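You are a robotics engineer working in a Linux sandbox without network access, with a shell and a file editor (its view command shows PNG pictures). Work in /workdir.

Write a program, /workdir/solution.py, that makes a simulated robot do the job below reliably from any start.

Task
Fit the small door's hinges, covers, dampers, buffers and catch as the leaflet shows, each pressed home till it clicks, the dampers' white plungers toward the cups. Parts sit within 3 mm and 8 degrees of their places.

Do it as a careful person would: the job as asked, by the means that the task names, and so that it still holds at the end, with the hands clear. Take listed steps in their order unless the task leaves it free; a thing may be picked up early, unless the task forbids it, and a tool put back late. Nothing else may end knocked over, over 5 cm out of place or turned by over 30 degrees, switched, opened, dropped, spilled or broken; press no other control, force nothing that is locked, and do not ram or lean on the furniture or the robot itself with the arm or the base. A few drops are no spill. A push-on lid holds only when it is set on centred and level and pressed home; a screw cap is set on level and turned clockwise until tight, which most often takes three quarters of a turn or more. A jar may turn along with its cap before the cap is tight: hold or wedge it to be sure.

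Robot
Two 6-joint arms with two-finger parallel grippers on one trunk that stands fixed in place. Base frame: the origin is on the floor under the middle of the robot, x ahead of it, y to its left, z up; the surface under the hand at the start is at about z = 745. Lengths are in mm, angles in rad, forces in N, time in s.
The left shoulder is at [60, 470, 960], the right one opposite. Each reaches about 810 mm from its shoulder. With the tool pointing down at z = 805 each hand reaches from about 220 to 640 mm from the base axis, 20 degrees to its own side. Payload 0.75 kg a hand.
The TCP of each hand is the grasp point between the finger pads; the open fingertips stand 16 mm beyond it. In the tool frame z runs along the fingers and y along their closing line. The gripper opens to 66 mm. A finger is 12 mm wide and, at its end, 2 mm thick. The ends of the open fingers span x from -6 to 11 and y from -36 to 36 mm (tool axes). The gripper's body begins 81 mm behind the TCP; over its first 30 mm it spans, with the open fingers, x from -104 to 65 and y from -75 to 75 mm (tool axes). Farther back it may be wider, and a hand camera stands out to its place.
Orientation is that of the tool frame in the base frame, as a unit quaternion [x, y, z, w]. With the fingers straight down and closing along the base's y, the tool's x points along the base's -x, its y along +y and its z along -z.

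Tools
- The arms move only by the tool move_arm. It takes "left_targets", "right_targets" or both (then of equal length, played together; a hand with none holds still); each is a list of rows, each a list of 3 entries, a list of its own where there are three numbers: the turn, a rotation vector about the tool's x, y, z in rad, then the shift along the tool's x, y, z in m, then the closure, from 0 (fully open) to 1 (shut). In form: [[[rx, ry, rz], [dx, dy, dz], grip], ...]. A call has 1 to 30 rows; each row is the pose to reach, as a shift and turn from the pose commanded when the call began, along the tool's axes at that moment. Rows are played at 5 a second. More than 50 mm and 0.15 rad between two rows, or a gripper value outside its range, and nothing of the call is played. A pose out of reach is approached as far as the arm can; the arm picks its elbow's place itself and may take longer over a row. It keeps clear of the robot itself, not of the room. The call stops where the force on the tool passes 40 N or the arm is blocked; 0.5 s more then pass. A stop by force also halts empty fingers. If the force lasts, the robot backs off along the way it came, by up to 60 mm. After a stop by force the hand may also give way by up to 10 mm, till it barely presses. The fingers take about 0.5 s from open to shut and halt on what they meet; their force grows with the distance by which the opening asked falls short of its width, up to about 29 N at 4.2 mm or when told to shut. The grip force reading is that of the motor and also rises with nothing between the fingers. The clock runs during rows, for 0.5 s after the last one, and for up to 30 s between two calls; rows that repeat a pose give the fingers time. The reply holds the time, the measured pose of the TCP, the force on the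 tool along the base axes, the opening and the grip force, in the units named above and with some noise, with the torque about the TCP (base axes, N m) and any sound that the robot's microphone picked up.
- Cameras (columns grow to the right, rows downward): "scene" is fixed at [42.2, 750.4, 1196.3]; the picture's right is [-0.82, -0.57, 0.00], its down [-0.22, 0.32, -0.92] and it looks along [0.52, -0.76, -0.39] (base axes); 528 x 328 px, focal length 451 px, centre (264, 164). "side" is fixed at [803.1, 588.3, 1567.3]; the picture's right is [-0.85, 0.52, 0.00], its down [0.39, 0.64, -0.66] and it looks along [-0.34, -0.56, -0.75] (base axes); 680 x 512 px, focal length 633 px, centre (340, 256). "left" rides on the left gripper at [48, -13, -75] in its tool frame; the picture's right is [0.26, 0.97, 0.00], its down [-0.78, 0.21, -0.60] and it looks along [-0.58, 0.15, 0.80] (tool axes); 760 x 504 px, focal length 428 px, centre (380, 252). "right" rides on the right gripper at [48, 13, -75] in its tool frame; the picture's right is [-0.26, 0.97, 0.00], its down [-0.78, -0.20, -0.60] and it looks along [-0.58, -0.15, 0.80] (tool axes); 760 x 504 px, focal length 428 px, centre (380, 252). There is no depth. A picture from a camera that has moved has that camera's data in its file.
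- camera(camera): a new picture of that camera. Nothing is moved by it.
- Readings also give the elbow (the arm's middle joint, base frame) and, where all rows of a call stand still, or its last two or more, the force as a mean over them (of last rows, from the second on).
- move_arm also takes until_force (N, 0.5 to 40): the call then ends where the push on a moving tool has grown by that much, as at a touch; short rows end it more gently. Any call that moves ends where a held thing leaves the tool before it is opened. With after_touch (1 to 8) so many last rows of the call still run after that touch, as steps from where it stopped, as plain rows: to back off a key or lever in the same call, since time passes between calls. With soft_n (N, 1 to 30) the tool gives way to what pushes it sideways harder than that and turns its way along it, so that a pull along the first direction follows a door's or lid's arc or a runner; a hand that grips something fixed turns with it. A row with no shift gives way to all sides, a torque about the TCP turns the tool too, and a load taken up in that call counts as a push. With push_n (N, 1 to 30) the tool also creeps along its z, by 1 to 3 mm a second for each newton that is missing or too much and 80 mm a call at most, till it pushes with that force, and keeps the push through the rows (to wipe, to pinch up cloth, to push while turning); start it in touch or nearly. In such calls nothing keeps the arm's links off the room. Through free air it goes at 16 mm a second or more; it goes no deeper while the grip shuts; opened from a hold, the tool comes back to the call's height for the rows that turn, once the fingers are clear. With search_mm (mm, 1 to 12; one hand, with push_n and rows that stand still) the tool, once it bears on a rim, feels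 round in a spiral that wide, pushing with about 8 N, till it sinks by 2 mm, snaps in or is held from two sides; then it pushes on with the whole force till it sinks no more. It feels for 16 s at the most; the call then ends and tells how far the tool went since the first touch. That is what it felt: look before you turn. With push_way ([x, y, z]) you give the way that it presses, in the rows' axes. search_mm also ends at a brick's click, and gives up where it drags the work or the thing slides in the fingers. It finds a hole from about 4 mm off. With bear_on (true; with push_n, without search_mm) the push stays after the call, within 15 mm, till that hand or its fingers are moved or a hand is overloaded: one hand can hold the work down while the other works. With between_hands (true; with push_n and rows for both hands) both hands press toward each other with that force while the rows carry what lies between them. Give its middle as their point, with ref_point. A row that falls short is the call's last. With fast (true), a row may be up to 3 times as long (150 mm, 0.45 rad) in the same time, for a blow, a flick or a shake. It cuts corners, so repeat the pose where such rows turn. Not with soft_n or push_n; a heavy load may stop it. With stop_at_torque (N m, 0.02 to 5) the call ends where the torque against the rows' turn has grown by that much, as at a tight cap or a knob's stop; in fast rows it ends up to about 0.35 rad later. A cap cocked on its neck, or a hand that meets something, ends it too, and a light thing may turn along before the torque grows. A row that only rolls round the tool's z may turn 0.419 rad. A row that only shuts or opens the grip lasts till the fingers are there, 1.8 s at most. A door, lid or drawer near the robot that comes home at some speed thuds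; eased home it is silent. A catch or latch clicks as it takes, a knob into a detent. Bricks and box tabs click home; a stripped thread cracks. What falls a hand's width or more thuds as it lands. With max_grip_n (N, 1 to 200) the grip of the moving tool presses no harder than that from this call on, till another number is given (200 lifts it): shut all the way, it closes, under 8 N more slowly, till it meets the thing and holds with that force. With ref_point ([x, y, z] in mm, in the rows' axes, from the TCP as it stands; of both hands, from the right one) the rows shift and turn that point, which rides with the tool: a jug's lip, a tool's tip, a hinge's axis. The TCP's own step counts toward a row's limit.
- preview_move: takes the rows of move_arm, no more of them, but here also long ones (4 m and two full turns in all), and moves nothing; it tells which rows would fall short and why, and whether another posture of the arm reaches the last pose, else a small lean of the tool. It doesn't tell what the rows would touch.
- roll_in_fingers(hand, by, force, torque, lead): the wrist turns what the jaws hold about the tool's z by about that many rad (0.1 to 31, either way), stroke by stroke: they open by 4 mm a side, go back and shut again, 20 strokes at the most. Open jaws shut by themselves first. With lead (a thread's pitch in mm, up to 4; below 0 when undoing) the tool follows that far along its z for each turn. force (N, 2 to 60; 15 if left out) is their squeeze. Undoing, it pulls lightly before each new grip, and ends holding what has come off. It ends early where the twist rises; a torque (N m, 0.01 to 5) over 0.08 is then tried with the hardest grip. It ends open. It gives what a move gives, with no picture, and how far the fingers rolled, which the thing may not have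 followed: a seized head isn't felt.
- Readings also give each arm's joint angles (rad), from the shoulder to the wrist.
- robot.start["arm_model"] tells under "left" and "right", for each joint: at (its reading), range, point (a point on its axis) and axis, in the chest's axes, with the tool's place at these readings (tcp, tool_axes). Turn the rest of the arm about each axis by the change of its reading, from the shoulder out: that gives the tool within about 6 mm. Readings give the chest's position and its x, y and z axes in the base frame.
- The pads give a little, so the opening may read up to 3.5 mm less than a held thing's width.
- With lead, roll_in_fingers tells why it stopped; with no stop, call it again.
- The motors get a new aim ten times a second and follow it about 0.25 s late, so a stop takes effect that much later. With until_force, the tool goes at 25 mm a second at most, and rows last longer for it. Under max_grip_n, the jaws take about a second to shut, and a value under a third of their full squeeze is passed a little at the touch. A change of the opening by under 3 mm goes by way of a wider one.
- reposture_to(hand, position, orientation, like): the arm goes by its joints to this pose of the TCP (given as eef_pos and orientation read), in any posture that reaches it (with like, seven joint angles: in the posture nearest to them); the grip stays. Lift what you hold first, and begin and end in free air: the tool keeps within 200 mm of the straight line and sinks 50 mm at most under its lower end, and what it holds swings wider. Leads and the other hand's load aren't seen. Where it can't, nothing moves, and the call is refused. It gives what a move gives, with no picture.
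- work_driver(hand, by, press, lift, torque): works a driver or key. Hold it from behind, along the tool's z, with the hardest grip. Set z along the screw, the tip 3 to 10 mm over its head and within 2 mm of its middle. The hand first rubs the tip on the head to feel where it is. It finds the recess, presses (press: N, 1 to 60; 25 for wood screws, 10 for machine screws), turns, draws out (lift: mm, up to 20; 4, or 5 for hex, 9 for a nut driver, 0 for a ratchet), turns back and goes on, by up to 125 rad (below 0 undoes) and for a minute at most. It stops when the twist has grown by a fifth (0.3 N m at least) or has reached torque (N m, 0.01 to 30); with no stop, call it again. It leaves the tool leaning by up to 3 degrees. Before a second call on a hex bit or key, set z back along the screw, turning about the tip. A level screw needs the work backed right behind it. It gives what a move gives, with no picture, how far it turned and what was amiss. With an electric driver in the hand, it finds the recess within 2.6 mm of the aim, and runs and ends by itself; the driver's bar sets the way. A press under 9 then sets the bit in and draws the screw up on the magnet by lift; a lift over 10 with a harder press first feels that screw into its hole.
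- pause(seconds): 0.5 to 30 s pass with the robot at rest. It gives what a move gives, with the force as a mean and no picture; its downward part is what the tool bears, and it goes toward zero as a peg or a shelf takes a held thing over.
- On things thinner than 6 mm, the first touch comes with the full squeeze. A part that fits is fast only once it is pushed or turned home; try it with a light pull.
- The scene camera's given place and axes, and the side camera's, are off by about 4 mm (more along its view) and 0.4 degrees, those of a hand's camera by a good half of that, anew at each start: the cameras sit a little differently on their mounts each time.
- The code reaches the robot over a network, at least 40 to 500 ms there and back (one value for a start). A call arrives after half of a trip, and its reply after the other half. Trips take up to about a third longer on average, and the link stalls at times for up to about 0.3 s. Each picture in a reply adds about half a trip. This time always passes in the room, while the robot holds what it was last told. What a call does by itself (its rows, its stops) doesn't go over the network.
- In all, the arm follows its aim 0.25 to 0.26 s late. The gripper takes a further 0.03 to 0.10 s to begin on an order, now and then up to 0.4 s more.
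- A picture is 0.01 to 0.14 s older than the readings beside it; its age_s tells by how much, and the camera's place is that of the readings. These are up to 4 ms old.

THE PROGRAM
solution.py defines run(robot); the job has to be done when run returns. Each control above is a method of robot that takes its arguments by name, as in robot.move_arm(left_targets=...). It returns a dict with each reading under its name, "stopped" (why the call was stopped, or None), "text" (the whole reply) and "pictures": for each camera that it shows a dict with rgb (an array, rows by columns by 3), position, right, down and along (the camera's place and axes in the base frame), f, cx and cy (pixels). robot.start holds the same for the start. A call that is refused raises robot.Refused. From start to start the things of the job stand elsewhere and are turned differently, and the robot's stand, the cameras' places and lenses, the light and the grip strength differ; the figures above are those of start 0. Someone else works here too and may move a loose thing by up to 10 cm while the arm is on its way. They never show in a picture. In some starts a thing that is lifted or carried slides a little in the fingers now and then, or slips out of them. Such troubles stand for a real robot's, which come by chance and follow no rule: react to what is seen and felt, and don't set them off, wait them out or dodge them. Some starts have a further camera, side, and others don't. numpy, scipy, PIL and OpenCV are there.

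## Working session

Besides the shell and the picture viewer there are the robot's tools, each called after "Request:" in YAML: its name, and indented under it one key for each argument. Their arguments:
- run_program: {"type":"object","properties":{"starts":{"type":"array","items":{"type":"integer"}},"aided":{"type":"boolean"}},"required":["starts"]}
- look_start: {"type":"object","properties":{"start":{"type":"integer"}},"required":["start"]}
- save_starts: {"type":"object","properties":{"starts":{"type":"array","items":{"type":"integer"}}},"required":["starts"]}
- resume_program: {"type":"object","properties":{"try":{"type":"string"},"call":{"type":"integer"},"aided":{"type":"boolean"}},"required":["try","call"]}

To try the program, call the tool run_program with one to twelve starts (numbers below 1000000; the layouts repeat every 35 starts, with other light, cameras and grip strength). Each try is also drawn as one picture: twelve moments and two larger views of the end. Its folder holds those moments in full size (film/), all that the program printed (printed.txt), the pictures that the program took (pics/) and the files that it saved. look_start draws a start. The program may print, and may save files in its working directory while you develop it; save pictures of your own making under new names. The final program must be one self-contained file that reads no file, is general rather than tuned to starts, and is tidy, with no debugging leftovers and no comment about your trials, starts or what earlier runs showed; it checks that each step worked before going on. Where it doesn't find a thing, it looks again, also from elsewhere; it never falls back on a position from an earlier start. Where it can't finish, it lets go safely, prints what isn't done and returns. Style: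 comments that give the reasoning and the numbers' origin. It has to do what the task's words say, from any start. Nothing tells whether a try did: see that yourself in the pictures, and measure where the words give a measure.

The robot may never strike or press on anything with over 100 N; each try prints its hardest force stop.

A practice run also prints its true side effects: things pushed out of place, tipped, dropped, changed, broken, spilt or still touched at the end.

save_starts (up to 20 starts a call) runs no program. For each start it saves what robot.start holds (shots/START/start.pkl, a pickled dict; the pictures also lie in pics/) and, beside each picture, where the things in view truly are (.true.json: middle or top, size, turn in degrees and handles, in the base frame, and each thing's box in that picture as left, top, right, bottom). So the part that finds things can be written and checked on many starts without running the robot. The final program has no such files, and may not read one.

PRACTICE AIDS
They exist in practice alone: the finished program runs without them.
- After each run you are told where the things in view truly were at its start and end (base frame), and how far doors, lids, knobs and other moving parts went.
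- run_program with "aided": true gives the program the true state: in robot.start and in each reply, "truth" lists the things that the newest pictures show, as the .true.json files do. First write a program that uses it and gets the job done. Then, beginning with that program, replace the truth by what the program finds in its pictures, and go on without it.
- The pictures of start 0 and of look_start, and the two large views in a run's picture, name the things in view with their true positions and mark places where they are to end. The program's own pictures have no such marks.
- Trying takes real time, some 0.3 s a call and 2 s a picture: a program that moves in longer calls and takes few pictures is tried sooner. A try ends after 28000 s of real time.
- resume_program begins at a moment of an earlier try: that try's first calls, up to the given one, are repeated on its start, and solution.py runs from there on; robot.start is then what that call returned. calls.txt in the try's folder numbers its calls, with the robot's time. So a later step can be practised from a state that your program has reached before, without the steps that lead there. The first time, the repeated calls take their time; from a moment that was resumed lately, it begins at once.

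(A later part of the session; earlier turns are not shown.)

```bash
cd /workdir; sed -n 250,276p src/i_job.py; cat src/d_arm.py
```

```text
        goal = aligned(kind, seat.pose, arm.tool() @ arm.hold)
        tilts = np.array([(0, 0, 0)] + [way * size for size in (2, 4) for way in circle(0, 0, 0, 1, 8)])
        tools = np.array([goal @ pose(rot(np.radians(tilt))) @ inv(arm.hold) for tilt in tilts])
        costs = self.hand_cost(arm, tools, max(kind.depth / 2, 2.2), .002) + 2 * norm(tilts)
        if not np.isfinite(costs).any():
            raise Setback(f'the {kind.name} has slid too far in the fingers')
        return tools[costs.argmin()]

    def insert(self, arm, seat, tool, width):
        """Brings the held part into its seat, presses it and lets go."""
        part, kind = arm.load, arm.load.kind
        tip, clip = -kind.depth * Z, kind in (COVER, DAMPER)
        arm.tried.append(tool)
        self.travel(arm, shift(0, 0, kind.depth + 25) @ tool)
        watched = self.watch(arm, part, shift(0, 0, kind.depth + 6) @ tool)
        eyes = [arm] + [self.other(arm)] * watched
        self.heard.clear()
        arm.lower(tool, short=kind.depth + 7, within=2)
        # A miss may come from an error in the measuring, so later attempts aim a little beside it.
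        nudges = .8 * np.array([0 * X, 0 * X, Y, -Y, -X, X])
        for attempt, nudge in enumerate(nudges):
            for turned in (False, True):
                arm.relax()
                if not (self.find_hold(arm, eyes, attempt == 0) and -3 < arm.opening - width < .8):
                    raise Setback(f'the {kind.name} does not sit squarely in the fingers')
                tool = shift(nudge) @ self.aim_at(arm, seat)
                if turned or norm(rotvec(tool[:3, :3].T @ arm.tool()[:3, :3])) < .06:


# -------------------------------------------------------------------- arms

class Setback(Exception):
    """A step did not go as planned; the hands are freed and the part is looked for anew."""


class NoWay(Setback):
    """A hand cannot get to a pose without passing too near something."""


def upright(lean=0., toward=0., roll=0.):
    """Tool pointing down, its tip leant toward this bearing, then rolled about itself (degrees)."""
    return turn(Z, toward) @ turn(Y, 180 - lean) @ turn(Z, roll)


class Arm:
    """One arm: its kinematics, what its camera has taught about them, and its moves.

    Joint angles here are geometric ones, reckoned from the tool's reading:
    bearing, upper arm from the upright, elbow bend, forearm roll, wrist bend, tool roll.
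    """

    AXES = (2, 1, 1, 2, 1, 2)
    # A joint's aim is where it would rest without friction: SAG (rad) beyond its command, for the arm's weight.
    # Friction leaves it DRAG behind its aim, whichever way it moves. Both were measured in slow sweeps.
    SAG = np.array([0, 18., 6., 0, 0, 0]) / 1000
    DRAG = np.array([2.5, 22., 6., 2.5, 3., 2.]) / 1000
    # N mm per rad, from pressing on the board: the shoulder gives most.
    STIFFNESS = np.array([300, 170, 400, 130, 130, 60]) * 1000.
    TOUCH = 4.      # N: in free air the upward force reads within 3 of zero
    # The unknowns: six joint offsets, the camera's twist on its mount, the arm's twist on its stand.
    DOUBT = np.r_[np.radians([2] * 6), np.radians([.3] * 3), [2.5] * 3, np.radians([.1, .1, .6]), [9] * 3]
    SCATTER = spread(.06, .25)       # what those unknowns leave unexplained in the camera's pose

    def __init__(self, cell, name, jig):
        self.cell, self.name, self.to_jig = cell, name, inv(jig)
        start = cell.robot.start
        model = start['arm_model'][name]
        points = np.array([model['point'][i] for i in (1, 3, 5)] + [model['tcp']])
        self.shoulder = start['chest position'] + points[0] @ np.array(start['chest axes'])
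        self.links = norm(np.diff(points, axis=0))
        crank = np.radians(angle(points[1] - points[0], Z)) - model['at'][1]
        self.stops = np.delete(model['range'], 2, 0) + np.array([0, crank, -crank, 0, 0, 0])[:, None] + [.002, -.002]
        self.limits = self.stops + [.06, -.06]
        self.limits[1, 1] += .06     # the far holes need all that the shoulder has
        self.limits[2, 0] = .33      # nearer to stretched, the arm falls short
        self.limits[4, 0] = .22      # the wrist stays clear of its singular, straight posture
        self.side = 1 if self.shoulder[1] > 0 else -1
        self.mount = inv(self.reading()) @ View(start['pictures'][name]).pose
        self.lens = self.mount       # the camera as the fingers see it; mount is how the joints see it
        self.sightings, self.errors, self.doubt = [], np.zeros(18), np.diag(self.DOUBT ** 2)
        self.grip, self.aim = 0., self.joints
        self.local = np.eye(4)       # what the last picture added to the unknowns' prediction
        self.load = self.hold = None      # the part in the fingers, and its pose in the tool's frame
        self.tried = []                   # the poses at which it has taken, seated or poked a part

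    def reading(self):
        x, y, z, w = unit(np.array(self.cell.reply[self.name + '_orientation'], float))
        half = np.arctan2(norm(np.array([x, y, z])), w)
        return pose(rot(2 * half * unit(np.array([x, y, z]))), self.cell.reply[self.name + '_eef_pos'])

    @property
    def joints(self):
        return self.inverse(self.reading())

    @property
    def opening(self):
        return self.cell.reply[self.name + '_opening']

    @property
    def force(self):
        return self.cell.reply.get(self.name + '_mean force') or self.cell.reply[self.name + '_force']

    def chain(self, joints):
        """The tool's pose in the base frame, and each joint's twist there."""
        R, p, twists = np.eye(3), self.shoulder, []
        for value, axis, link in zip(joints, self.AXES, (0, *self.links[:2], 0, 0, self.links[2])):
            a = R[:, axis]
            twists.append([*a, p[1] * a[2] - p[2] * a[1], p[2] * a[0] - p[0] * a[2], p[0] * a[1] - p[1] * a[0]])
            R = R @ rot(value * (Y if axis == 1 else Z))
            p = p + link * R[:, 2]
        return pose(R, p), np.array(twists).T

    def inverse(self, T):
        """The joint angles for a pose of the tool in the base frame, or for a stack of poses."""
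        upper, fore, hand = self.links
        wrist = T[..., :3, 3] - hand * T[..., :3, 2] - self.shoulder
        elbow = np.arccos(np.clip((norm(wrist) ** 2 - upper ** 2 - fore ** 2) / (2 * upper * fore), -1, 1))
        bearing = np.arctan2(wrist[..., 1], wrist[..., 0])
        rise = np.arctan2(norm(wrist[..., :2]), wrist[..., 2]) - np.arctan2(
            fore * np.sin(elbow), upper + fore * np.cos(elbow))
        across = np.stack([-np.sin(bearing), np.cos(bearing), 0 * bearing], -1)
        along = np.sin(rise + elbow)[..., None] * np.cross(across, Z) + np.cos(rise + elbow)[..., None] * Z
        M = np.stack([np.cross(across, along), across, along], -2) @ T[..., :3, :3]
        return np.stack([bearing, rise, elbow, np.arctan2(M[..., 1, 2], M[..., 0, 2]),
                         np.arccos(np.clip(M[..., 2, 2], -1, 1)), np.arctan2(M[..., 2, 1], -M[..., 2, 0])], -1)

    def camera(self, joints):
        """Where the camera truly is, in the jig's frame, and how that changes with the unknowns."""
        stand = twist(self.errors[12:])
        T, twists = self.chain(joints + self.errors[:6])
        T = T @ self.mount @ twist(self.errors[6:12])
        camera = stand @ self.to_jig @ T
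        return camera, np.c_[adjoint(inv(T)) @ twists, np.eye(6), adjoint(inv(camera))]

    def learn(self, joints, camera, doubt):
        """Refits the unknowns to all camera poses that pictures of the jig have given."""
        self.sightings.append((joints, camera, np.linalg.inv(doubt + self.SCATTER)))
        for _ in range(3 if len(self.sightings) < 12 else 1):
            normal, side = np.diag(self.DOUBT ** -2), -self.errors / self.DOUBT ** 2
            for joints, camera, information in self.sightings:
                expected, rates = self.camera(joints)
                error = untwist(inv(expected) @ camera)
                trust = 1 if len(self.sightings) < 6 else 1 / (1 + error @ information @ error / 30)
                normal = normal + trust * rates.T @ information @ rates
                side = side + trust * rates.T @ information @ error
            self.doubt = np.linalg.inv(normal)
            self.errors = self.errors + self.doubt @ side

    def rebase(self, T):
        """The jig has slid: T carries poses from its old frame into its new one."""
        stand = twist(self.errors[12:])
        self.to_jig, self.local = inv(stand) @ T @ stand @ self.to_jig, np.eye(4)
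        self.sightings = [(joints, T @ camera, information) for joints, camera, information in self.sightings]

    def tool(self, joints=None):
        """Where the fingers truly are, in the jig's frame."""
        return self.local @ self.camera(self.joints if joints is None else joints)[0] @ inv(self.lens)

    def solve(self, tool):
        """The joint readings that put the fingers there (one pose or a stack), in reach or not."""
        before = inv(self.local @ twist(self.errors[12:]) @ self.to_jig)
        after = self.lens @ inv(self.mount @ twist(self.errors[6:12]))
        return self.inverse(before @ tool @ after) - self.errors[:6]

    def room(self, joints):
        """How far (rad) the joints are from their nearest limit; below 0 is out of reach."""
        return np.minimum(joints - self.limits[:, 0], self.limits[:, 1] - joints).min(-1)

    def toward(self, point):
        """The level way from the shoulder to a point of the jig's frame."""
        return (point - apply(self.to_jig, self.shoulder)) * [1, 1, 0]

    def bearing(self, point):
        return np.degrees(np.arctan2(*self.toward(point)[1::-1]))

    def rates(self, point):
        """How the hand turns, and this point of it moves, with each joint (in the jig's axes)."""
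        T, twists = self.chain(self.joints + self.errors[:6])
        tool = self.tool()
        return adjoint(shift(-apply(tool, point)) @ tool @ inv(T)) @ twists

    def play(self, aims, grips=None):
        """Sends aims for the joints as rows of move_arm."""
        aims = np.clip(aims, *(self.stops.T + self.SAG))
        aims = [step for last, aim in zip([self.aim, *aims], aims) for step in self.between(last, aim, 48.)]
        grips = grips or [self.grip] * len(aims)
        for first in range(0, len(aims), 20):      # 20 rows turn by less than half a turn
            origin = inv(self.chain(self.aim - self.SAG)[0])
            steps = [untwist(origin @ self.chain(aim - self.SAG)[0]) for aim in aims[first:first + 20]]
            rows = [[s[:3].tolist(), (s[3:] / 1000).tolist(), float(g)] for s, g in zip(steps, grips[first:])]
            reply = self.cell.call('move_arm', **{self.name + '_targets': rows})
            self.aim, self.grip = aims[first + len(rows) - 1], rows[-1][2]
            if reply['stopped'] or 'out of reach' in reply['text']:
                self.aim = self.joints + self.SAG * bool(reply['stopped'])
                raise Setback(reply['stopped'] or 'the arm fell short')

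    def between(self, first, last, stride=45.):
        """Joint angles after first up to last, no more than stride mm and 0.13 rad apart."""
        for n in itertools.count(1):
            steps = np.linspace(first, last, n + 1)
            poses = [self.chain(joints)[0] for joints in steps]
            moves = np.array([untwist(inv(a) @ b) for a, b in zip(poses, poses[1:])])
            if norm(moves[:, 3:]).max() < stride and norm(moves[:, :3]).max() < .13:
                return list(steps[1:])

    def follow(self, path):
        """Moves along joint waypoints, leading each joint by its friction.

        At the end the lead is taken back, which stops the joints from creeping on.
        """
        joints, aims = self.joints, [self.aim]
        for waypoint in np.clip(path, *self.limits.T):
            last, lead = joints, self.DRAG * np.clip((waypoint - joints) / .002, -1, 1)
            if np.abs(waypoint - joints).max() > .05:      # all joints are to set out together
                aims += self.between(aims[-1], joints + lead + (waypoint - joints) * .05)
            aims += self.between(aims[-1], waypoint + lead)
            joints = waypoint
        self.play(aims[1:] + [aims[-1]] * 2 + [joints])
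        self.observe(last, 0)

    def observe(self, before, trail):
        """The true aim wanders by millimetres as the arm moves; in free air, the joints' motion tells where it is."""
        joints = self.joints
        if self.force[2] < self.TOUCH - 1:
            self.aim = joints + np.where(np.abs(joints - before) > .003 + .1 * self.DRAG,
                                         np.sign(joints - before) * self.DRAG * trail,
                                         np.clip(self.aim - joints, -self.DRAG, self.DRAG))

    def line(self, tool, step=8.):
        """Moves the fingers straight to this pose, step mm a row."""
        first = self.tool()
        way = untwist(inv(first) @ tool)
        n = int(max(norm(way[3:]) / step, norm(way[:3]) / .08)) + 1
        self.follow([self.solve(first @ twist(way * k / n)) for k in range(1, n + 1)])

    def relax(self):
        """Takes all lead and all push off the joints."""
        self.play(self.between(self.aim, self.joints, 8.))

    def steer(self, tool, point, down):
        """One small step of a point of the hand toward its place at this pose.

        It goes down by that many mm; with None, its height is corrected like the rest.
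        """
        joints, rates, now = self.joints, self.rates(point), self.tool()
        error = np.r_[rotvec(tool[:3, :3] @ now[:3, :3].T), apply(tool, point) - apply(now, point)]
        step = np.linalg.solve(rates, np.r_[np.zeros(5), -(down or 0)])
        # The shoulder has 25 mm of slack, and taking that up scatters the aim: it only ever feeds down,
        # and the other joints steer. A tilt counts only as it nears a degree.
        levers = np.maximum(norm(rates[3:].T), 20)
        weights = np.r_[np.minimum(12000 * np.abs(error[:3]), 200) + 10, 1, 1, down is None]
        ease = np.array([1, 0, .6, .6, 1, 1]) / levers
        steering = weights[:, None] * rates * ease
        step += .7 * ease * np.linalg.solve(steering.T @ steering + .015 * np.eye(6), steering.T @ (weights * error))
        slack = np.maximum(.75 * self.DRAG - np.sign(step) * (self.aim - joints), 0)
        worth = np.abs(step) * levers > .03 + .04 * slack * levers
        step /= max(np.abs(step).max() / .1, 1)      # near a straight wrist the step would grow beyond bounds
        self.play([self.aim + worth * (step + np.sign(step) * slack)])
        self.observe(joints, 1)

    def lower(self, tool, point=NIP, short=0., within=.6, level=None, slant=0 * Z):
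        """Feeds the hand down until it is short mm over this pose; False if it meets something first.

        The steps shrink on the way, and wait for the point (tool frame) to be within so many mm of its line.
        With a level, a hand that is too low by that many mm is raised again; without, 3 mm too low will do.
        The line is upright, or its last 20 mm go sideways by slant for each mm of height.
        """
        stalled, waited, moving = 0, 0, True
        tool = shift(0, 0, short) @ tool
        for _ in range(40):
            before = apply(self.tool(), point)
            error = before - apply(tool, point)
            left = error[2]
            astray = norm((error - slant * np.clip(left, 0, 20))[:2]) - within - .04 * waited
            self.cell.note('lower', self, left, error, rotvec(tool[:3, :3] @ self.tool()[:3, :3].T))
            there = -(level or 3) - .04 * waited < left < .5 and astray < 0
            if self.cell.heard or there or (left < -3 and not level):
                return True
            if stalled > 6 or self.force[2] > self.TOUCH + 2 * moving:
                break
            down = np.clip(left / 2.5, 1, 6) * (left > .5 and astray < .4 * (left - 1.5) * (left > 1.5))
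            waited += not down
            self.steer(shift(slant * np.clip(left - down, 0, 20)) @ tool, point,
                       None if level and left < -level / 2 else down)
            moving = before[2] - apply(self.tool(), point)[2] > .25
            stalled = 0 if moving else stalled + bool(down)
        return False

    def press(self, point, most):
        """Presses this point of the hand straight down, 1.5 N more at a time, until a sound is heard or it is most N.

        Each joint's aim is moved by what that force asks of its spring, so that no push goes sideways.
        """
        sank = spent = depth = 0
        while not self.cell.heard and self.force[2] < most and spent < 2 * most + 15 and depth < 12:
            before, rates = apply(self.tool(), point)[2], self.rates(point)
            more = 1.5 if sank < .6 else .5
            aim = self.aim + np.linalg.solve(rates, [0, 0, 0, 0, 0, -sank]) - rates[5] * more / self.STIFFNESS
            self.play(self.between(self.aim, aim, 5.) + [aim] * 2)
            sank = max(before - apply(self.tool(), point)[2], 0)
            spent, depth = spent + more, depth + sank
            self.cell.note('press', self, spent, sank)

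    def draw(self, way, push=0.):
        """Draws the hand along a level way against a load, pushing down with so many N; gives the way it went."""
        tool, first = self.tool(), self.joints
        for far in np.arange(4, norm(way) + 20, 4):      # the soft joints trail by some 10 mm under the load
            joints = self.solve(shift(far * unit(way)) @ tool)
            lead = self.DRAG * np.clip((joints - first) / .002, -1, 1) - self.rates(NIP)[5] * push / self.STIFFNESS
            self.play([joints + lead] * 2)
            self.cell.note('draw', far, (self.tool() - tool)[:3, 3], self.force)
            gone = (self.tool() - tool)[:3, 3]
            if gone @ unit(way) > norm(way) - 2 or (push and gone[2] < -6):      # there, or slid off
                break
        self.relax()
        return (self.tool() - tool)[:3, 3] * [1, 1, 0]

    def set_grip(self, *openings):
        """Sets the fingers to these openings, one a row (0: squeeze), while the arm holds still."""
        self.play([self.aim] * len(openings), [float(np.clip(1 - opening / 66, 0, 1)) for opening in openings])

    def open_wide(self, least=30):
        """Fingers that are nearly shut hide most of the hand camera's picture."""
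        if self.opening < least - 5:
            self.set_grip(least)

    def look(self, picture, hiding=()):
        """A picture from this hand, located on the jig. Take it right after a move."""
        view = View(picture)
        view.pose, rates = self.camera(self.joints)
        view.doubt = rates @ self.doubt @ rates.T + self.SCATTER
        view.paint(view.free, finger_shape(self.opening), inv(self.lens), 0, 7)
        outside = view.free.copy()
        for shape, T in hiding:
            view.paint(view.free, shape, inv(view.pose) @ T, 0, 4)
        matched, share, camera, information = view.locate(view.doubt)
        if (share < .72 or self.cell.shaken) and len(self.sightings) > 5:
            # The jig lies loose, and some 7 N slide it. Does the picture fit much better if it has slid?
            slide = adjoint(inv(view.pose))
            slid = view.locate(view.doubt + slide @ spread([0, 0, 1.2], [7, 7, 0]) @ slide.T)
            self.cell.note('slid?', matched, share, slid[:2], view.pose @ inv(slid[2]))
            if slid[0] > (70 if self.cell.shaken else 1.2 * matched + 15) and slid[1] > .7:
                self.cell.jig_slid(twist(untwist(view.pose @ inv(slid[2])) * [0, 0, 1, 1, 1, 0]))
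                view.pose = self.camera(self.joints)[0]
                matched, share, camera, information = view.locate(view.doubt)
        view.free, view.located = outside, matched > 25 and share > .5
        if view.located:
            # The fit leant on the prior: what the picture says by itself is worked back out of it.
            prior = np.linalg.inv(view.doubt)
            doubt = np.linalg.inv(information + prior / 100)
            alone = view.pose @ twist(doubt @ (information + prior) @ untwist(inv(view.pose) @ camera))
            if matched > 60:
                self.learn(self.joints, alone, doubt)
            view.pose, view.doubt = camera, np.linalg.inv(information + prior)
        self.local = view.pose @ inv(self.camera(self.joints)[0])
        self.cell.note('look', self, view, matched, share)
        return view

    def find_fingers(self, picture):
        """Fits the camera's place on the hand to the open fingers in a picture."""
        view, shape = View(picture), finger_shape(self.opening)
        fits = [view.settle(shape, shift(offset) @ self.lens, self.mount, spread(.25, 2.5), (15, 15, 10, 6, 4, 2, 2))
                for offset in np.r_[box(-2, 2, -2, 2, -2, 2), np.zeros((1, 3))]]
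        self.lens = max(fits, key=lambda fit: fit[0])[2]

    def sighting(self, R, target, distance, row):
        """The tool's pose, turned as R, whose camera has the target this far off, in that row of its picture."""
        line = self.lens[:3, :3] @ unit(np.array([0, row - 252, 428.]))
        return pose(R, target - R @ (self.lens[:3, 3] + distance * line))
```

```bash
cd /workdir; cat src/g_cell.py; cat src/e_parts.py
```

```text
# ---------------------------------------------------------------- the cell

class Cell:
    """The robot and what it knows of its table."""

    # Where each hand's camera looks in a survey: x, distance from the middle line, and the hand's roll.
    SURVEY = ((-120, 80, 30), (-120, 200, 30), (-60, 300, 30), (-40, 360, 0), (-60, 400, -30), (-160, 240, -30))

    def __init__(self, robot, jig, leaflet):
        self.robot, self.reply, self.jig, self.leaflet, self.parts = robot, robot.start, jig, leaflet, []
        self.heard = set()      # the sounds since this was last cleared: a part snaps home, or pops loose
        self.shaken = False     # the jig is known to have slid, but not exactly how far
        self.surveys, self.dice = 0, np.random.default_rng(0)
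        self.arms = [Arm(self, name, jig) for name in HANDS]
        self.mapped = None, None
        for arm in self.arms:
            arm.find_fingers(robot.start['pictures'][arm.name])
            arm.look(robot.start['pictures'][arm.name])

    def call(self, name, **arguments):
        try:
            self.reply = getattr(self.robot, name)(**arguments)
        except self.robot.Refused as refusal:
            raise Setback(f'refused: {refusal}') from refusal
        sounds = self.reply['text'].partition('heard:')[2]
        self.heard.update(sound for sound in ('snap', 'pop') if sound in sounds)
        if 'pop' in sounds:      # a part near a hand has come loose
            for part in self.parts:
                if any(norm(arm.tool()[:3, 3] - part.middle) < 110 for arm in self.arms):
                    part.fast, part.pokes = False, 0
        return self.reply

    def jig_slid(self, T):
        """The jig now stands at T in its former frame. What lies on its board has come along."""
        self.note('JIG SLID', T)
        self.jig, self.leaflet = self.jig @ T, inv(T) @ self.leaflet
        self.mapped, self.shaken = (None, None), False
        for part in self.parts:
            if box_distance(part.middle[None] * [1, 1, 0] + BOARD * Z, np.array([BOARD_BOX]))[0] > 0:
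                part.pose = inv(T) @ part.pose
        for arm in self.arms:
            arm.rebase(inv(T))

    def other(self, arm):
        return self.arms[arm is self.arms[0]]

    def relief(self, without=None):
        parts = [p for p in self.parts if p is not without and all(p is not arm.load for arm in self.arms)]
        key = [p.pose.tolist() for p in parts]
        if key != self.mapped[0]:
            self.mapped = key, Relief(self.jig, self.leaflet, parts)
        return self.mapped[1]

    def headroom(self, arm, tools):
        """How high the hand and its load are over everything within 12 mm sideways."""
        points = np.r_[finger_points(arm.opening)[::3], BODY_POINTS]
        if arm.load:
            points = np.r_[points, apply(arm.hold, arm.load.kind.skin[::25])]
        return self.relief().gap(apply(tools, points), 12)

    def above(self, arm, tool):
        """The pose straight over this one from which the hand may travel: lagging joints cut corners by 20 mm."""
        return shift(0, 0, max(0, 22 - self.headroom(arm, tool))) @ tool

    def home(self, arm):
        return pose(upright(), [-230, arm.side * 330, 230])

    def way(self, arm, goal):
        """Joint waypoints to the goal that keep clear of the table's things and of the other arm, or None."""
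        start, home, other = arm.joints, arm.solve(self.home(arm)), self.other(arm)
        balls = arm_balls(other, other.joints)
        least = min(25, balls_gap(arm_balls(arm, start), balls) - 3)
        lowest = min(14, self.headroom(arm, arm.tool()) - 3)

        def raised(joints, by, aside=0.):
            return arm.solve(shift(0, 0, by) @ arm.tool(joints)) + [aside * arm.side, 0, 0, 0, 0, 0]

        ways = [[goal]] + [[raised(start, by), raised(goal, by), goal] for by in (35, 90, 170)] + [
            [raised(start, by, aside), *stops, raised(goal, by, aside), goal]
            for by in (0, 90, 170) for stops in ([], [home]) for aside in (0, .15)]
        for way in ways:
            way = np.clip(way, *arm.limits.T)
            steps = [q for a, b in zip([start, *way], way) for q in arm.between(a, b, 30)]
            if self.headroom(arm, np.array([arm.tool(q) for q in steps])).min() > lowest and \
                    min(balls_gap(arm_balls(arm, q), balls) for q in steps) > least:
                return way
        return None

    def travel(self, arm, tool, polite=False):
        """Takes the hand straight up if need be, and across to this pose or to a safe height over it.

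        An empty other hand that is in the way is sent home, unless this one is to be polite.
        """
        if self.headroom(arm, arm.tool()) < 19:
            arm.line(self.above(arm, arm.tool()), 12)
        other, goal = self.other(arm), arm.solve(self.above(arm, tool))
        gap = balls_gap(arm_balls(arm, arm.solve(tool)), arm_balls(other, other.joints))
        way = self.way(arm, goal)
        if not polite and not other.load and (way is None or len(way) > 3 or gap < 45):
            self.park(other)
            way = self.way(arm, goal)
        if way is None:
            arm.tried.append(tool)
            raise NoWay('no clear way')
        arm.follow(way)
        self.check_grip(arm)

    def check_grip(self, arm):
        if arm.load and arm.opening < 3:
            arm.load.lost, arm.load = True, None
            raise Setback('the part slipped out')

    def park(self, arm):
        if norm((self.home(arm) - arm.tool())[:3, 3]) > 30:
            self.travel(arm, self.home(arm), True)

    def hand_shapes(self, arm):
        tool = arm.tool()
        return [(finger_shape(arm.opening), tool), (BODY, tool)]

    def looks(self, arms, without=None):
        """Pictures from these hands, taken at once, with all that may stand in front of a part noted in them."""
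        pictures = [self.robot.camera(camera=arm.name)['pictures'][arm.name] for arm in arms]
        for arm in self.arms:
            if arm.load:
                arm.load.pose = arm.tool() @ arm.hold
        parts = [p for p in self.parts if not p.lost]
        near = [(p.kind.shape, p.pose) for p in parts if without and p is not without and
                norm(p.middle - without.middle) < 90]
        views = []
        for arm, picture in zip(arms, pictures):
            hands = self.hand_shapes(self.other(arm))
            view = arm.look(picture, hands + [(p.kind.shape, p.pose) for p in parts])
            view.blockers = [(shape, inv(view.pose) @ T) for shape, T in hands + near + [(JIG, np.eye(4))]]
            views.append(view)
        return views

    def look(self, arm, without=None):
        return self.looks([arm], without)[0]

    def outlooks(self, arm, target, distances, rolls=(0,), swings=(0,)):
        """Poses in reach and in free air from which this hand's camera sees the target, and their costs."""
        tools = np.array([arm.sighting(upright(lean, arm.bearing(target) + swing, roll), target, distance, 135)
                          for lean in (-15, 0, 10, 20, 30, 40, 50) for swing in swings for roll in rolls
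                          for distance in distances])
        costs = posture_cost(arm, tools)
        good = np.isfinite(costs)
        good[good] = self.headroom(arm, tools[good]) > 22
        return tools[good], costs[good]

    def watch(self, arm, part, tool):
        """Sets the other hand's camera where it best sees the part that this arm will hold at that pose, if it can."""
        eye, T = self.other(arm), tool @ arm.hold
        points = apply(T, part.kind.skin[::len(part.kind.skin) // 120])
        points = points[points[:, 2] < T[2, 3] + 14]
        target, balls = points.mean(0), arm_balls(arm, arm.solve(tool))
        shapes = [(finger_shape(arm.opening), tool), (BODY, tool)] + [
            (p.kind.shape, p.pose) for p in self.parts if p is not part and norm(p.middle - target) < 90]
        own = (tool @ arm.lens)[:3, 3] - target
        tools, costs = self.outlooks(eye, target, (170, 200, 235, 275, 320, 370, 430), (-40, 0, 40), range(-60, 61, 20))
        lines = (tools @ eye.lens)[:, :3, 3] - target
        merits = 200 / norm(lines) * norm(np.cross(unit(lines), unit(own))) / (1 + .1 * costs)
        merits *= np.minimum(unit(lines)[:, 2] / .45, 1)
        best = 0, None
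        for i in np.argsort(-merits):
            if merits[i] > best[0] and balls_gap(arm_balls(eye, eye.solve(tools[i])), balls) > 60:
                hidden = np.any([shape.hides(apply(inv(S), points), apply(inv(S), target + lines[i]), 0)
                                 for shape, S in shapes], 0)
                best = max(best, (merits[i] * (1.05 - hidden.mean()), i))
        if best[1] is None or self.way(eye, eye.solve(tools[best[1]])) is None:
            return False
        self.travel(eye, tools[best[1]], True)
        return True

    def tour(self, arm, tools, part=None):
        """Pictures from those of these poses that the hand can get to."""
        views = []
        for tool in tools:
            with contextlib.suppress(NoWay):
                self.travel(arm, tool)
                views.append(self.look(arm, part))
        return views

    def inspect(self, point, part=None):
        """Three close pictures of a place from different sides, by the arm that has the best view."""
        choices = []
        for arm in self.arms:
            tools, costs = self.outlooks(arm, point, (180, 220, 270, 340), range(-90, 91, 30), (-40, 0, 40))
            lines = (tools @ arm.lens)[:, :3, 3] - point
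            costs = .3 * costs + norm(lines) / 100 + 6 * np.maximum(.6 - unit(lines)[:, 2], 0)
            chosen, total = [], 0
            for _ in range(3 * (len(costs) > 0)):
                chosen.append(costs.argmin())
                total += costs.min()
                costs = costs + 3 * np.exp(-(norm(unit(lines) - unit(lines[chosen[-1]])) / .6) ** 2)
            chosen.sort(key=lambda i: arm.solve(tools[i])[5] * (1 if arm.joints[5] < 0 else -1))
            if chosen:
                choices.append((total - .002 * arm.side * point[1], arm, tools[chosen]))
        if not choices:
            raise Setback('no place to look from')
        _, arm, tools = min(choices, key=lambda choice: choice[0])
        arm.open_wide()
        views = self.tour(arm, tools, part)
        if len(views) < 2:
            raise Setback('no place to look from')
        return views

    def survey(self, wanted):
        """Looks over the whole table for those of the wanted kinds (one entry a part) that are not known.

        Each later survey looks from other places, and also where a part was last seen.
        """
        targets = np.array([(x, side * y, -side * roll) for side in (1, -1) for x, y, roll in self.SURVEY] + [
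            (*part.middle[:2], roll) for part in self.parts if part.lost for roll in (-40, 40)], float)
        targets += self.dice.normal(size=targets.shape) * [50, 40, 15] * min(self.surveys / 2, 1)
        self.surveys += 1
        covers = [part.pose for part in self.parts if part.lost and part.kind is COVER]
        self.parts, views = [part for part in self.parts if not part.lost], []
        for arm in self.arms:
            self.park(self.other(arm))
            arm.open_wide(66)
            for x, y, roll in targets[targets[:, 1] * arm.side > 0]:
                point = np.array([x, y, TABLE + 6])
                tools = np.array([arm.sighting(upright(lean, arm.bearing(point), roll), point, 360, 215)
                                  for lean in range(-20, 51, 10)])
                good = (arm.room(arm.solve(tools)) > .03) & (self.headroom(arm, tools) > 22)
                views += self.tour(arm, tools[good][:1])
        survey = Survey(views, Relief(self.jig, self.leaflet, []), self.leaflet)
        for part in self.parts:
            survey.explain(part.kind, part.pose)
        for kind in DAMPER, HINGE, COVER, CATCH, BUFFER:      # the plainest and largest first
            missing = wanted.count(kind) - sum(part.kind is kind for part in self.parts)
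            for T in survey.find(kind, missing) if missing else ():
                if kind is COVER:      # one that is new is first tried as it lies, without turning it round
                    T = like_before(T, min(covers, key=lambda last: norm((last - T)[:3, 3]), default=np.eye(4)))
                self.parts.append(Part(kind, T))
        self.note('survey', [(p.kind.name, p.middle.round().tolist()) for p in self.parts])


# ----------------------------------------------------------- finding parts

class Fit:
    """A part's pose fitted to the edges in several views at once."""

    def __init__(self, kind, first, views, reaches, prior=None):
        """reaches are in mm; prior is a pose and the covariance of a twist in that pose's frame."""
        expected, doubt = prior or (first, None)
        about = adjoint(shift(-kind.middle))
        if doubt is None:
            information = about.T @ np.linalg.inv(spread([20, 20, 1 if kind.axial else 20], kind.radius / 2)) @ about
        else:
            information = np.linalg.inv(doubt)
        self.kind, self.pose = kind, first
        slack = [np.zeros(6) for _ in views]      # each camera may give a little, as far as it is in doubt
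        for reach in reaches:
            normal = information.copy()
            side = information @ untwist(inv(self.pose) @ expected) * (doubt is not None)
            self.matched, self.total, kept = np.zeros(len(views)), np.zeros(len(views)), []
            for i, view in enumerate(views):
                T = twist(slack[i]) @ inv(view.pose) @ self.pose
                pixels = np.clip(reach * view.focal / max(apply(T, kind.middle)[2], 50), 2, 16)
                rows, offset, weight, self.total[i] = view.measure(
                    kind.shape, T, pixels, view.blockers if reach < 1.5 else ())
                self.matched[i] = weight @ np.exp(-.5 * offset ** 2)
                weighted = rows.T * (.7 * weight * robust(offset, max(.6 * pixels, 1.2)))
                stiff, A = np.linalg.inv(view.doubt), adjoint(T)
                own = weighted @ rows
                give = np.linalg.inv(own + stiff)
                pull = weighted @ offset - stiff @ slack[i]
                normal += A.T @ (own - own @ give @ own) @ A
                side = side + A.T @ (weighted @ offset - own @ give @ pull)
                kept.append((give, pull, own @ A))
            step = np.linalg.solve(normal, side)
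            slack = [s + give @ (pull - coupling @ step) for s, (give, pull, coupling) in zip(slack, kept)]
            self.pose = self.pose @ twist(step)
        self.doubt = np.linalg.inv(normal)
        self.share = self.matched.sum() / max(self.total.sum(), 1)
        self.merit = self.matched.sum() - (kind.plain - .15) * self.total.sum()

    @property
    def middle(self):
        return apply(self.pose, self.kind.middle)


def edge_channels(view, point, cells, mm):
    """Eight maps round a point, one per direction of edge, in cells of mm; the jig's own edges count little."""
    image, scale = view.crop(view.image, point, 4 * cells, mm / 4)
    gx, gy = (cv2.Scharr(image, -1, *d) / 32 / min(scale, 1) for d in ((1, 0), (0, 1)))
    gx, gy = (2 * g - g.mean(2, keepdims=True) for g in (gx, gy))      # a change of hue counts double
    xx, yy, xy = (gx * gx).mean(2), (gy * gy).mean(2), (gx * gy).mean(2)
    strength, way = np.hypot(xx - yy, 2 * xy), np.arctan2(2 * xy, xx - yy) / 2
    free = view.crop(cv2.erode(view.free, np.ones((5, 5))), point, 4 * cells, mm / 4)[0]
    lines = view.crop(view.backdrop()[1].astype('f4'), point, 4 * cells, mm / 4)[0]
    strength = strength / (strength + 12) * free * (1 - .75 * lines)
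    maps = [(strength * np.cos(way - k * np.pi / 8) ** 12).reshape(cells, 4, cells, 4).max((1, 3)) for k in range(8)]
    maps = np.array([cv2.GaussianBlur(m.astype('f4'), (0, 0), .7) for m in maps])
    return maps - .6 * maps.mean(0)


def search(kind, views, point, span, tries=10):
    """The best pose of a part of this kind whose middle is within span mm of the point, or None.

    Outlines of the part in every attitude are slid over each view; the places
    on which the views agree are fitted properly and compared.
    """
    views = [v for v in views if v.usable(v.project(point))]
    if len(views) < 2:
        return None
    mm = kind.radius / 14
    reach = int(span / mm) + 2
    cells, wide = 2 * (reach + 19) + 1, 2 * reach + 1
    steps = np.arange(2 - reach, reach - 1) * mm
    offsets = np.array(list(itertools.product(steps, steps, steps)))
    offsets = offsets[(norm(offsets) <= span + mm) & (point[2] + offsets[:, 2] > TABLE)]
    scores, places = [], []
    for view in views:
        seen, R = apply(inv(view.pose), point), view.pose[:3, :3].T

        def cell(offset):
            return (view.pixels(seen + offset) - view.pixels(seen)) * seen[2] / view.focal / mm

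        points, tangents = kind.outlines(unit(view.pose[:3, 3] - point) @ kind.turns)
        turned = (R @ kind.turns).transpose(0, 2, 1)
        at = cell(points @ turned)
        along = cell((points + .1 * tangents) @ turned) - at
        way = np.round(np.arctan2(along[..., 0], -along[..., 1]) * 8 / np.pi).astype(int) % 8
        at = np.clip(np.round(at), -19, 19).astype(int) + 19
        windows = np.lib.stride_tricks.sliding_window_view(edge_channels(view, point, cells, mm), (wide, wide), (1, 2))
        windows = np.ascontiguousarray(windows * 400).astype('i2')
        scores.append(sum(windows[way[:, k], at[:, k, 1], at[:, k, 0]] for k in range(64)).reshape(len(at), -1))
        place = np.clip(np.round(cell(offsets @ R.T)), -reach, reach).astype(int) + reach
        places.append(place[:, 1] * wide + place[:, 0])
    likely = np.argsort(-sum(s.max(1).astype(int) for s in scores))[:500]
    joint = sum(s[likely][:, place].astype('f4') for s, place in zip(scores, places))
    guesses = []
    for i in np.argsort(-joint.max(1)):
        R, middle = kind.turns[likely[i]], point + offsets[joint[i].argmax()]
        guess = pose(R, middle - R @ kind.middle)
        if -3 * mm < jig_distance(apply(guess, kind.corners)).min() < 3 * mm + 6 and \
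                not any(alike(kind, guess, other, 2.5 * mm, 22) for other in guesses):
            guesses.append(guess)
        if len(guesses) == tries:
            break
    fits = [Fit(kind, guess, views, mm * np.array([2, 2, 1.3, .8, .5, .3])) for guess in guesses]
    fits.sort(key=lambda f: -f.merit)
    fits = [Fit(kind, f.pose, views, (1.4, 1.4, 1, .8, .5)) for f in fits[:3]]
    return max(fits, key=lambda f: f.merit, default=None)


def apart(kind, a, b):
    """How far apart two poses of a part look, in mm and degrees."""
    if kind.axial:
        degrees = angle(a[:3, 2], b[:3, 2])
    else:
        degrees = min(np.degrees(norm(rotvec(a[:3, :3].T @ b[:3, :3] @ turn(Z, yaw))))
                      for yaw in ((0, 180) if kind is COVER else (0,)))
    return norm(apply(a, kind.middle) - apply(b, kind.middle)), degrees


def alike(kind, a, b, mm, degrees):
    return all(np.less(apart(kind, a, b), (mm, degrees)))


def half_turn(kind, axis):
    return shift(kind.middle) @ pose(turn(axis, 180)) @ shift(-kind.middle)


def like_before(T, before):
    """A cover's lips hardly show, so it is taken to lie in that one of its four ways which is nearest to before."""
    return max([T] + [T @ half_turn(COVER, axis) for axis in (X, Y, Z)],
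               key=lambda way: np.trace(way[:3, :3].T @ before[:3, :3]))


def lay_flat(fit, views, before, relief):
    """A cover's outline tells little about its roll: it is refitted as lying flat, unless that fits much worse."""
    along = fit.pose[:3, 1]
    T = like_before(pose(frame(Z - along * along[2], np.cross(along, Z)), fit.middle) @ shift(-COVER.middle), before)
    T = shift(0, 0, -relief.gap(apply(T, COVER.skin), 0)) @ T
    flat = Fit(COVER, T, views, (2, 1.4, 1, .7, .5), (T, spread([3, 1, 5], [3, 3, .5])))
    return flat if flat.share > fit.share - .1 else Fit(COVER, like_before(fit.pose, before), views, (1, .7, .5))


class Survey:
    """Finds parts in pictures of the whole table: first by their odd colour, then by their outline."""

    CELL = 3.

    def __init__(self, views, relief, leaflet):
        self.views = views
        # The table is 1200 mm wide, with the jig in its middle.
        x, y = np.mgrid[-330:270:self.CELL, -570:571:self.CELL]
        self.grid = np.dstack([x, y, 0 * x])
        self.grid[..., 2] = 7 - relief.gap(self.grid[:, :, None], 0)
        card = Shape()
        card.solid(np.r_[box(0, 0, -210, 210, 0, 312), box(180, 180, -210, 210, 104, 104)])
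        for view in views:
            view.paint(view.free, card, inv(view.pose) @ leaflet, 0, 3)
        self.tints, self.odds, self.plains = zip(*(view.tints() for view in views))
        self.plains = [plain.astype('f4') for plain in self.plains]

    def explain(self, kind, T):
        """Takes a known part, with the rim of its shadow, out of the pictures."""
        for view, plain in zip(self.views, self.plains):
            view.paint(view.free, kind.shape, inv(view.pose) @ T, 0, 2)
            view.paint(plain, kind.shape, inv(view.pose) @ T, 0, 2, lambda pixels: pixels / 2)

    def pooled(self, kind):
        """How much each place of the table looks like this kind; a geometric mean, so that the views have to agree."""
        total, weights = np.log(.3) * .4, .4
        for view, odd, plain in zip(self.views, self.odds, self.plains):
            # The hinge takes on any colour. Shadows change the brightness by a third, but hardly the hue.
            odd = norm(odd / [.1, .1, .35]) if kind is HINGE else odd[..., :2] @ unit(kind.tint[:2]) / .1
            maps = cv2.GaussianBlur(np.dstack([np.clip(odd, 0, 2) * plain, plain]).astype('f4'), (0, 0), 1.5)
            at = (view.project(self.grid) / 2 - .25).astype('f4')
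            odd, seen = cv2.remap(maps, at, None, cv2.INTER_LINEAR).transpose(2, 0, 1)
            weight = seen * (seen > .3) * (360 / norm(self.grid - view.pose[:3, 3])) ** 2
            total, weights = total + weight * np.log(odd / np.maximum(seen, .3) + .2), weights + weight
        return (np.exp(total / weights) - .2) * (self.grid[..., 2] < 20)

    def nearest(self, point):
        """The four views that show this point best."""
        def seen(view):
            around = view.usable(view.project(point + circle(0, 0, 0, 14, 8))).mean()
            return view.usable(view.project(point)) * around / norm(view.pose[:3, 3] - point)
        return [view for view in sorted(self.views, key=seen)[-4:] if seen(view)]

    def off_colour(self, fit):
        """By how many spreads the colour inside a fitted outline differs from its kind's."""
        tints = [fit.kind.tint[None]]
        for view, tint, plain in zip(self.views, self.tints, self.plains):
            inside = np.zeros(plain.shape, 'u1')
            view.paint(inside, fit.kind.shape, inv(view.pose) @ fit.pose, to_canvas=lambda pixels: pixels / 2)
            tints.append(tint[cv2.erode(inside, np.ones((2, 2))) * plain > 0])
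        return norm((np.median(np.vstack(tints), 0) - fit.kind.tint) / fit.kind.tint_spread)

    def find(self, kind, count):
        """The poses of up to so many parts of this kind, from the blobs of about its size."""
        size = .3 * kind.radius / self.CELL
        blobs = cv2.GaussianBlur(self.pooled(kind), (0, 0), size)
        blobs -= .5 * cv2.GaussianBlur(blobs, (0, 0), 2 * size)
        fits = []      # scores and fits of different parts, the best first
        for _ in range(20):
            peak = np.unravel_index(blobs.argmax(), blobs.shape)
            if blobs[peak] < .15 or sum(score > kind.plain + .08 for score, _ in fits) >= count:
                break
            point = self.grid[peak]
            blobs[norm(self.grid[..., :2] - point[:2]) < .7 * kind.radius + 4] = 0
            fit = search(kind, self.nearest(point), point, .5 * kind.radius + 6)
            if fit:
                fits.append((fit.share - .08 * max(self.off_colour(fit) - 1.5, 0), fit))
                ranked = sorted(fits, key=lambda f: -f[0])
                fits = [(score, fit) for i, (score, fit) in enumerate(ranked) if score > .3 + .35 * kind.plain and all(
                    norm(fit.middle - better.middle) > min(kind.radius + 2, 25) for _, better in ranked[:i])]
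        for _, fit in fits[:count]:
            self.explain(kind, fit.pose)
        return [fit.pose for _, fit in fits[:count]]
```

```bash
cd /workdir; cat dev/dbg.py dev/full.py dev/build.py dev/usedev.sh dev/sum.py dev/ed.py; cat dev/tp.py
```

```text
from lib import *
import traceback
KINDS={'press-in hinge':HINGE,'hinge damper':DAMPER,'door buffer':BUFFER,'magnet catch':CATCH,'cup cover':COVER}
def which(robot):
    return int(os.getcwd().split('start')[-1].split('_')[0])%35
LOG=dict(n=0,L=[],label='',calls=0,F=[],S=[])
def note(s,what,*k):
    if what=='look':
        arm,view,matched,share=k
        e=untwist(inv(arm.camera(arm.joints)[0])@view.pose); n=LOG['n']; view.n=n
        print('  look',n,LOG['label'],arm.name,int(matched),round(share,2),'res',np.degrees(e[:3]),e[3:])
        cv2.imwrite(f'v{n:03d}.png',view.rgb[...,::-1],[cv2.IMWRITE_PNG_COMPRESSION,1])
        LOG['L'].append(dict(n=n,h=arm.name,label=LOG['label'],pose=view.pose,doubt=view.doubt,f=view.focal,opening=arm.opening,lens=arm.lens,joints=arm.joints,located=view.located,matched=matched,share=share,
           tools={a.name:(a.tool(),a.opening,a.hold) for a in getattr(s,'arms',[])},parts=[(p.kind.name,p.pose) for p in s.parts])); LOG['n']+=1
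        pickle.dump(LOG['L'],open('views.pkl','wb'))
    elif what=='step': label(f'{k[0].name[4:]} {k[0].tries}'); dump()
    elif what=='lower':
        a,left,e,tilt=k; print('     low %.1f'%left,e[:2],np.degrees(tilt).round(1),'F',np.round(a.force,1),'u',((a.aim-a.joints)*1000).round().astype(int))
    elif what=='press':
        a,f,sank=k; print('     prs %.1f sank %.2f'%(f,sank),'F',np.round(a.force,1),'at',apply(a.tool()@a.hold,np.zeros(3)) if a.load else apply(a.tool(),NIP),a.opening)
    else: print(' *',what,*[fmt(x) if getattr(x,'shape',0)==(4,4) else x for x in k])
Cell.note=note
_call=Cell.call
def call(s,name,**kw):
    r=_call(s,name,**kw); LOG['calls']+=1
    extra=[l for l in r['text'].split('\n') if not l.startswith(('left_','right_','time_s','chest','stops so far')) and 'mean force' not in l and 'joints allow' not in l and l]
    if extra or r['stopped']: print('   >>',extra or r['stopped'])
    return r
Cell.call=call
_looks=Cell.looks
def looks(s,arms,without=None):
    cam=s.robot.camera
    class R:
        def __getattr__(self,k): return getattr(robot,k)
        def camera(self,**kw):
            r=cam(**kw)
            if 'heard' in r['text']: print('   >> CAMERA',r['text'])
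            return r
    robot=s.robot; s.robot=R()
    try: return _looks(s,arms,without)
    finally: s.robot=robot
Cell.looks=looks
_follow=Arm.follow
def follow(a,path,*k,**kw):
    q0=a.joints; r=_follow(a,path,*k,**kw); LOG['F'].append((a.name,LOG['label'],q0,np.array(path),a.joints,a.load is not None)); pickle.dump(LOG['F'],open('follow.pkl','wb')); return r
Arm.follow=follow
_play=Arm.play
def play(a,aims,*k):
    q0,a0=a.joints,a.aim; r=_play(a,aims,*k); LOG['S'].append((a.name,LOG['label'],len(aims),q0,a0,a.aim,a.joints,np.array(a.force),a.cell.reply['time_s'])); return r
Arm.play=play
def dump(): pickle.dump(LOG['S'],open('steps.pkl','wb'))
def label(t): LOG['label']=t; print('==',t,'calls',LOG['calls'],'cpu',round(time.process_time()))
def fmt(T): e=untwist(T); return f'{e[3:]} deg {np.degrees(e[:3]).round(1)}'
from dbg import *
import lib
_run=run
def run(robot):
    sys.stdout=open('log.txt','w',1); print('layout',which(robot))
    try: _run(robot)
    finally: dump(); label('end')
import glob,re,ast,sys
src=open('/workdir/src/_head.txt').read()+''.join(open(f).read() for f in sorted(glob.glob('/workdir/src/[a-z]_*.py')))
out=[l for l in src.splitlines(True) if not re.match(r'\s*self(\.cell)?\.note\(',l)]
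s=''.join(out); ast.parse(s); assert '.note(' not in s
open(sys.argv[1] if len(sys.argv)>1 else '/workdir/solution.py','w').write(s)
print(len(out),'lines; longest',max(map(len,out))-1)
for i,l in enumerate(out):
    if len(l)>121: print(i+1,l[:60])
printf "import sys\nsys.path.insert(0,'/workdir/dev')\nfrom full import run\n" > /workdir/solution.py
import sys,re,glob
for d in sorted(glob.glob(f'/workdir/runs/{sys.argv[1]}_start*')):
    o=''
    for l in open(d+'/log.txt'):
        w=l.split()
        if l.startswith('=='):
            if w[-5]=='1': o+='\n   '+''.join(x[0].upper() if x in('left','right') else x[:3] for x in w[1:-5])+':'
            else: o+=' |'
        elif '* inserted' in l: o+=' '+('S' if 'snap' in l else 'h' if 'True' in l else 'x')+('P' if 'pop' in l else '')
        elif '* move' in l: o+=' '+w[3][0]+w[4]+('' if w[5]=='True' else '>')+('' if '[0. 0. 0.]' in l else '~')
        elif '* poked' in l: o+=' k'+('S' if 'snap' in l else '')
        elif '>>' in l and 'pop' in l: o+=' POP'
        elif '>>' in l and 'snap' not in l: o+=' <'+l[8:40].strip()+'>'
        elif 'setback' in l: o+=' !'+l.split('setback:')[1].strip().replace('the ','')[:24]
        elif 'RESULT' in l: o+=' ok' if 'True' in l else ' no'
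        elif 'JIG SLID' in l: o+=' SLID'
        elif '* survey' in l: o+=' sv%d'%l.count("('")
        elif l.startswith(('Not done','All parts','Traceback')): o+='\n   '+l.strip()[:60]
    print(d.split('/')[-1],o.replace('\n   ','; '))
def _p(path):
    return '/workdir/src/'+path+('' if '.' in path else '.py')
def sub(path,a,b):
    path=_p(path); s=open(path).read(); assert s.count(a)==1,(path,a,s.count(a)); open(path,'w').write(s.replace(a,b))
def between(path,a,b,new):
    path=_p(path); s=open(path).read(); i=s.index(a); j=s.index(b,i) if b else len(s); open(path,'w').write(s[:i]+new+s[j:])
from dbg import *
class R:
    def __init__(s,n): s.start=start(n)
def offline(n):
    Cell.note=lambda *k:None
    r=R(n); j=shift(door(n)); P=r.start['pictures']; c=Job(r,j,find_leaflet([View(P[n]) for n in ('scene','side') if n in P],j))
    return c
```

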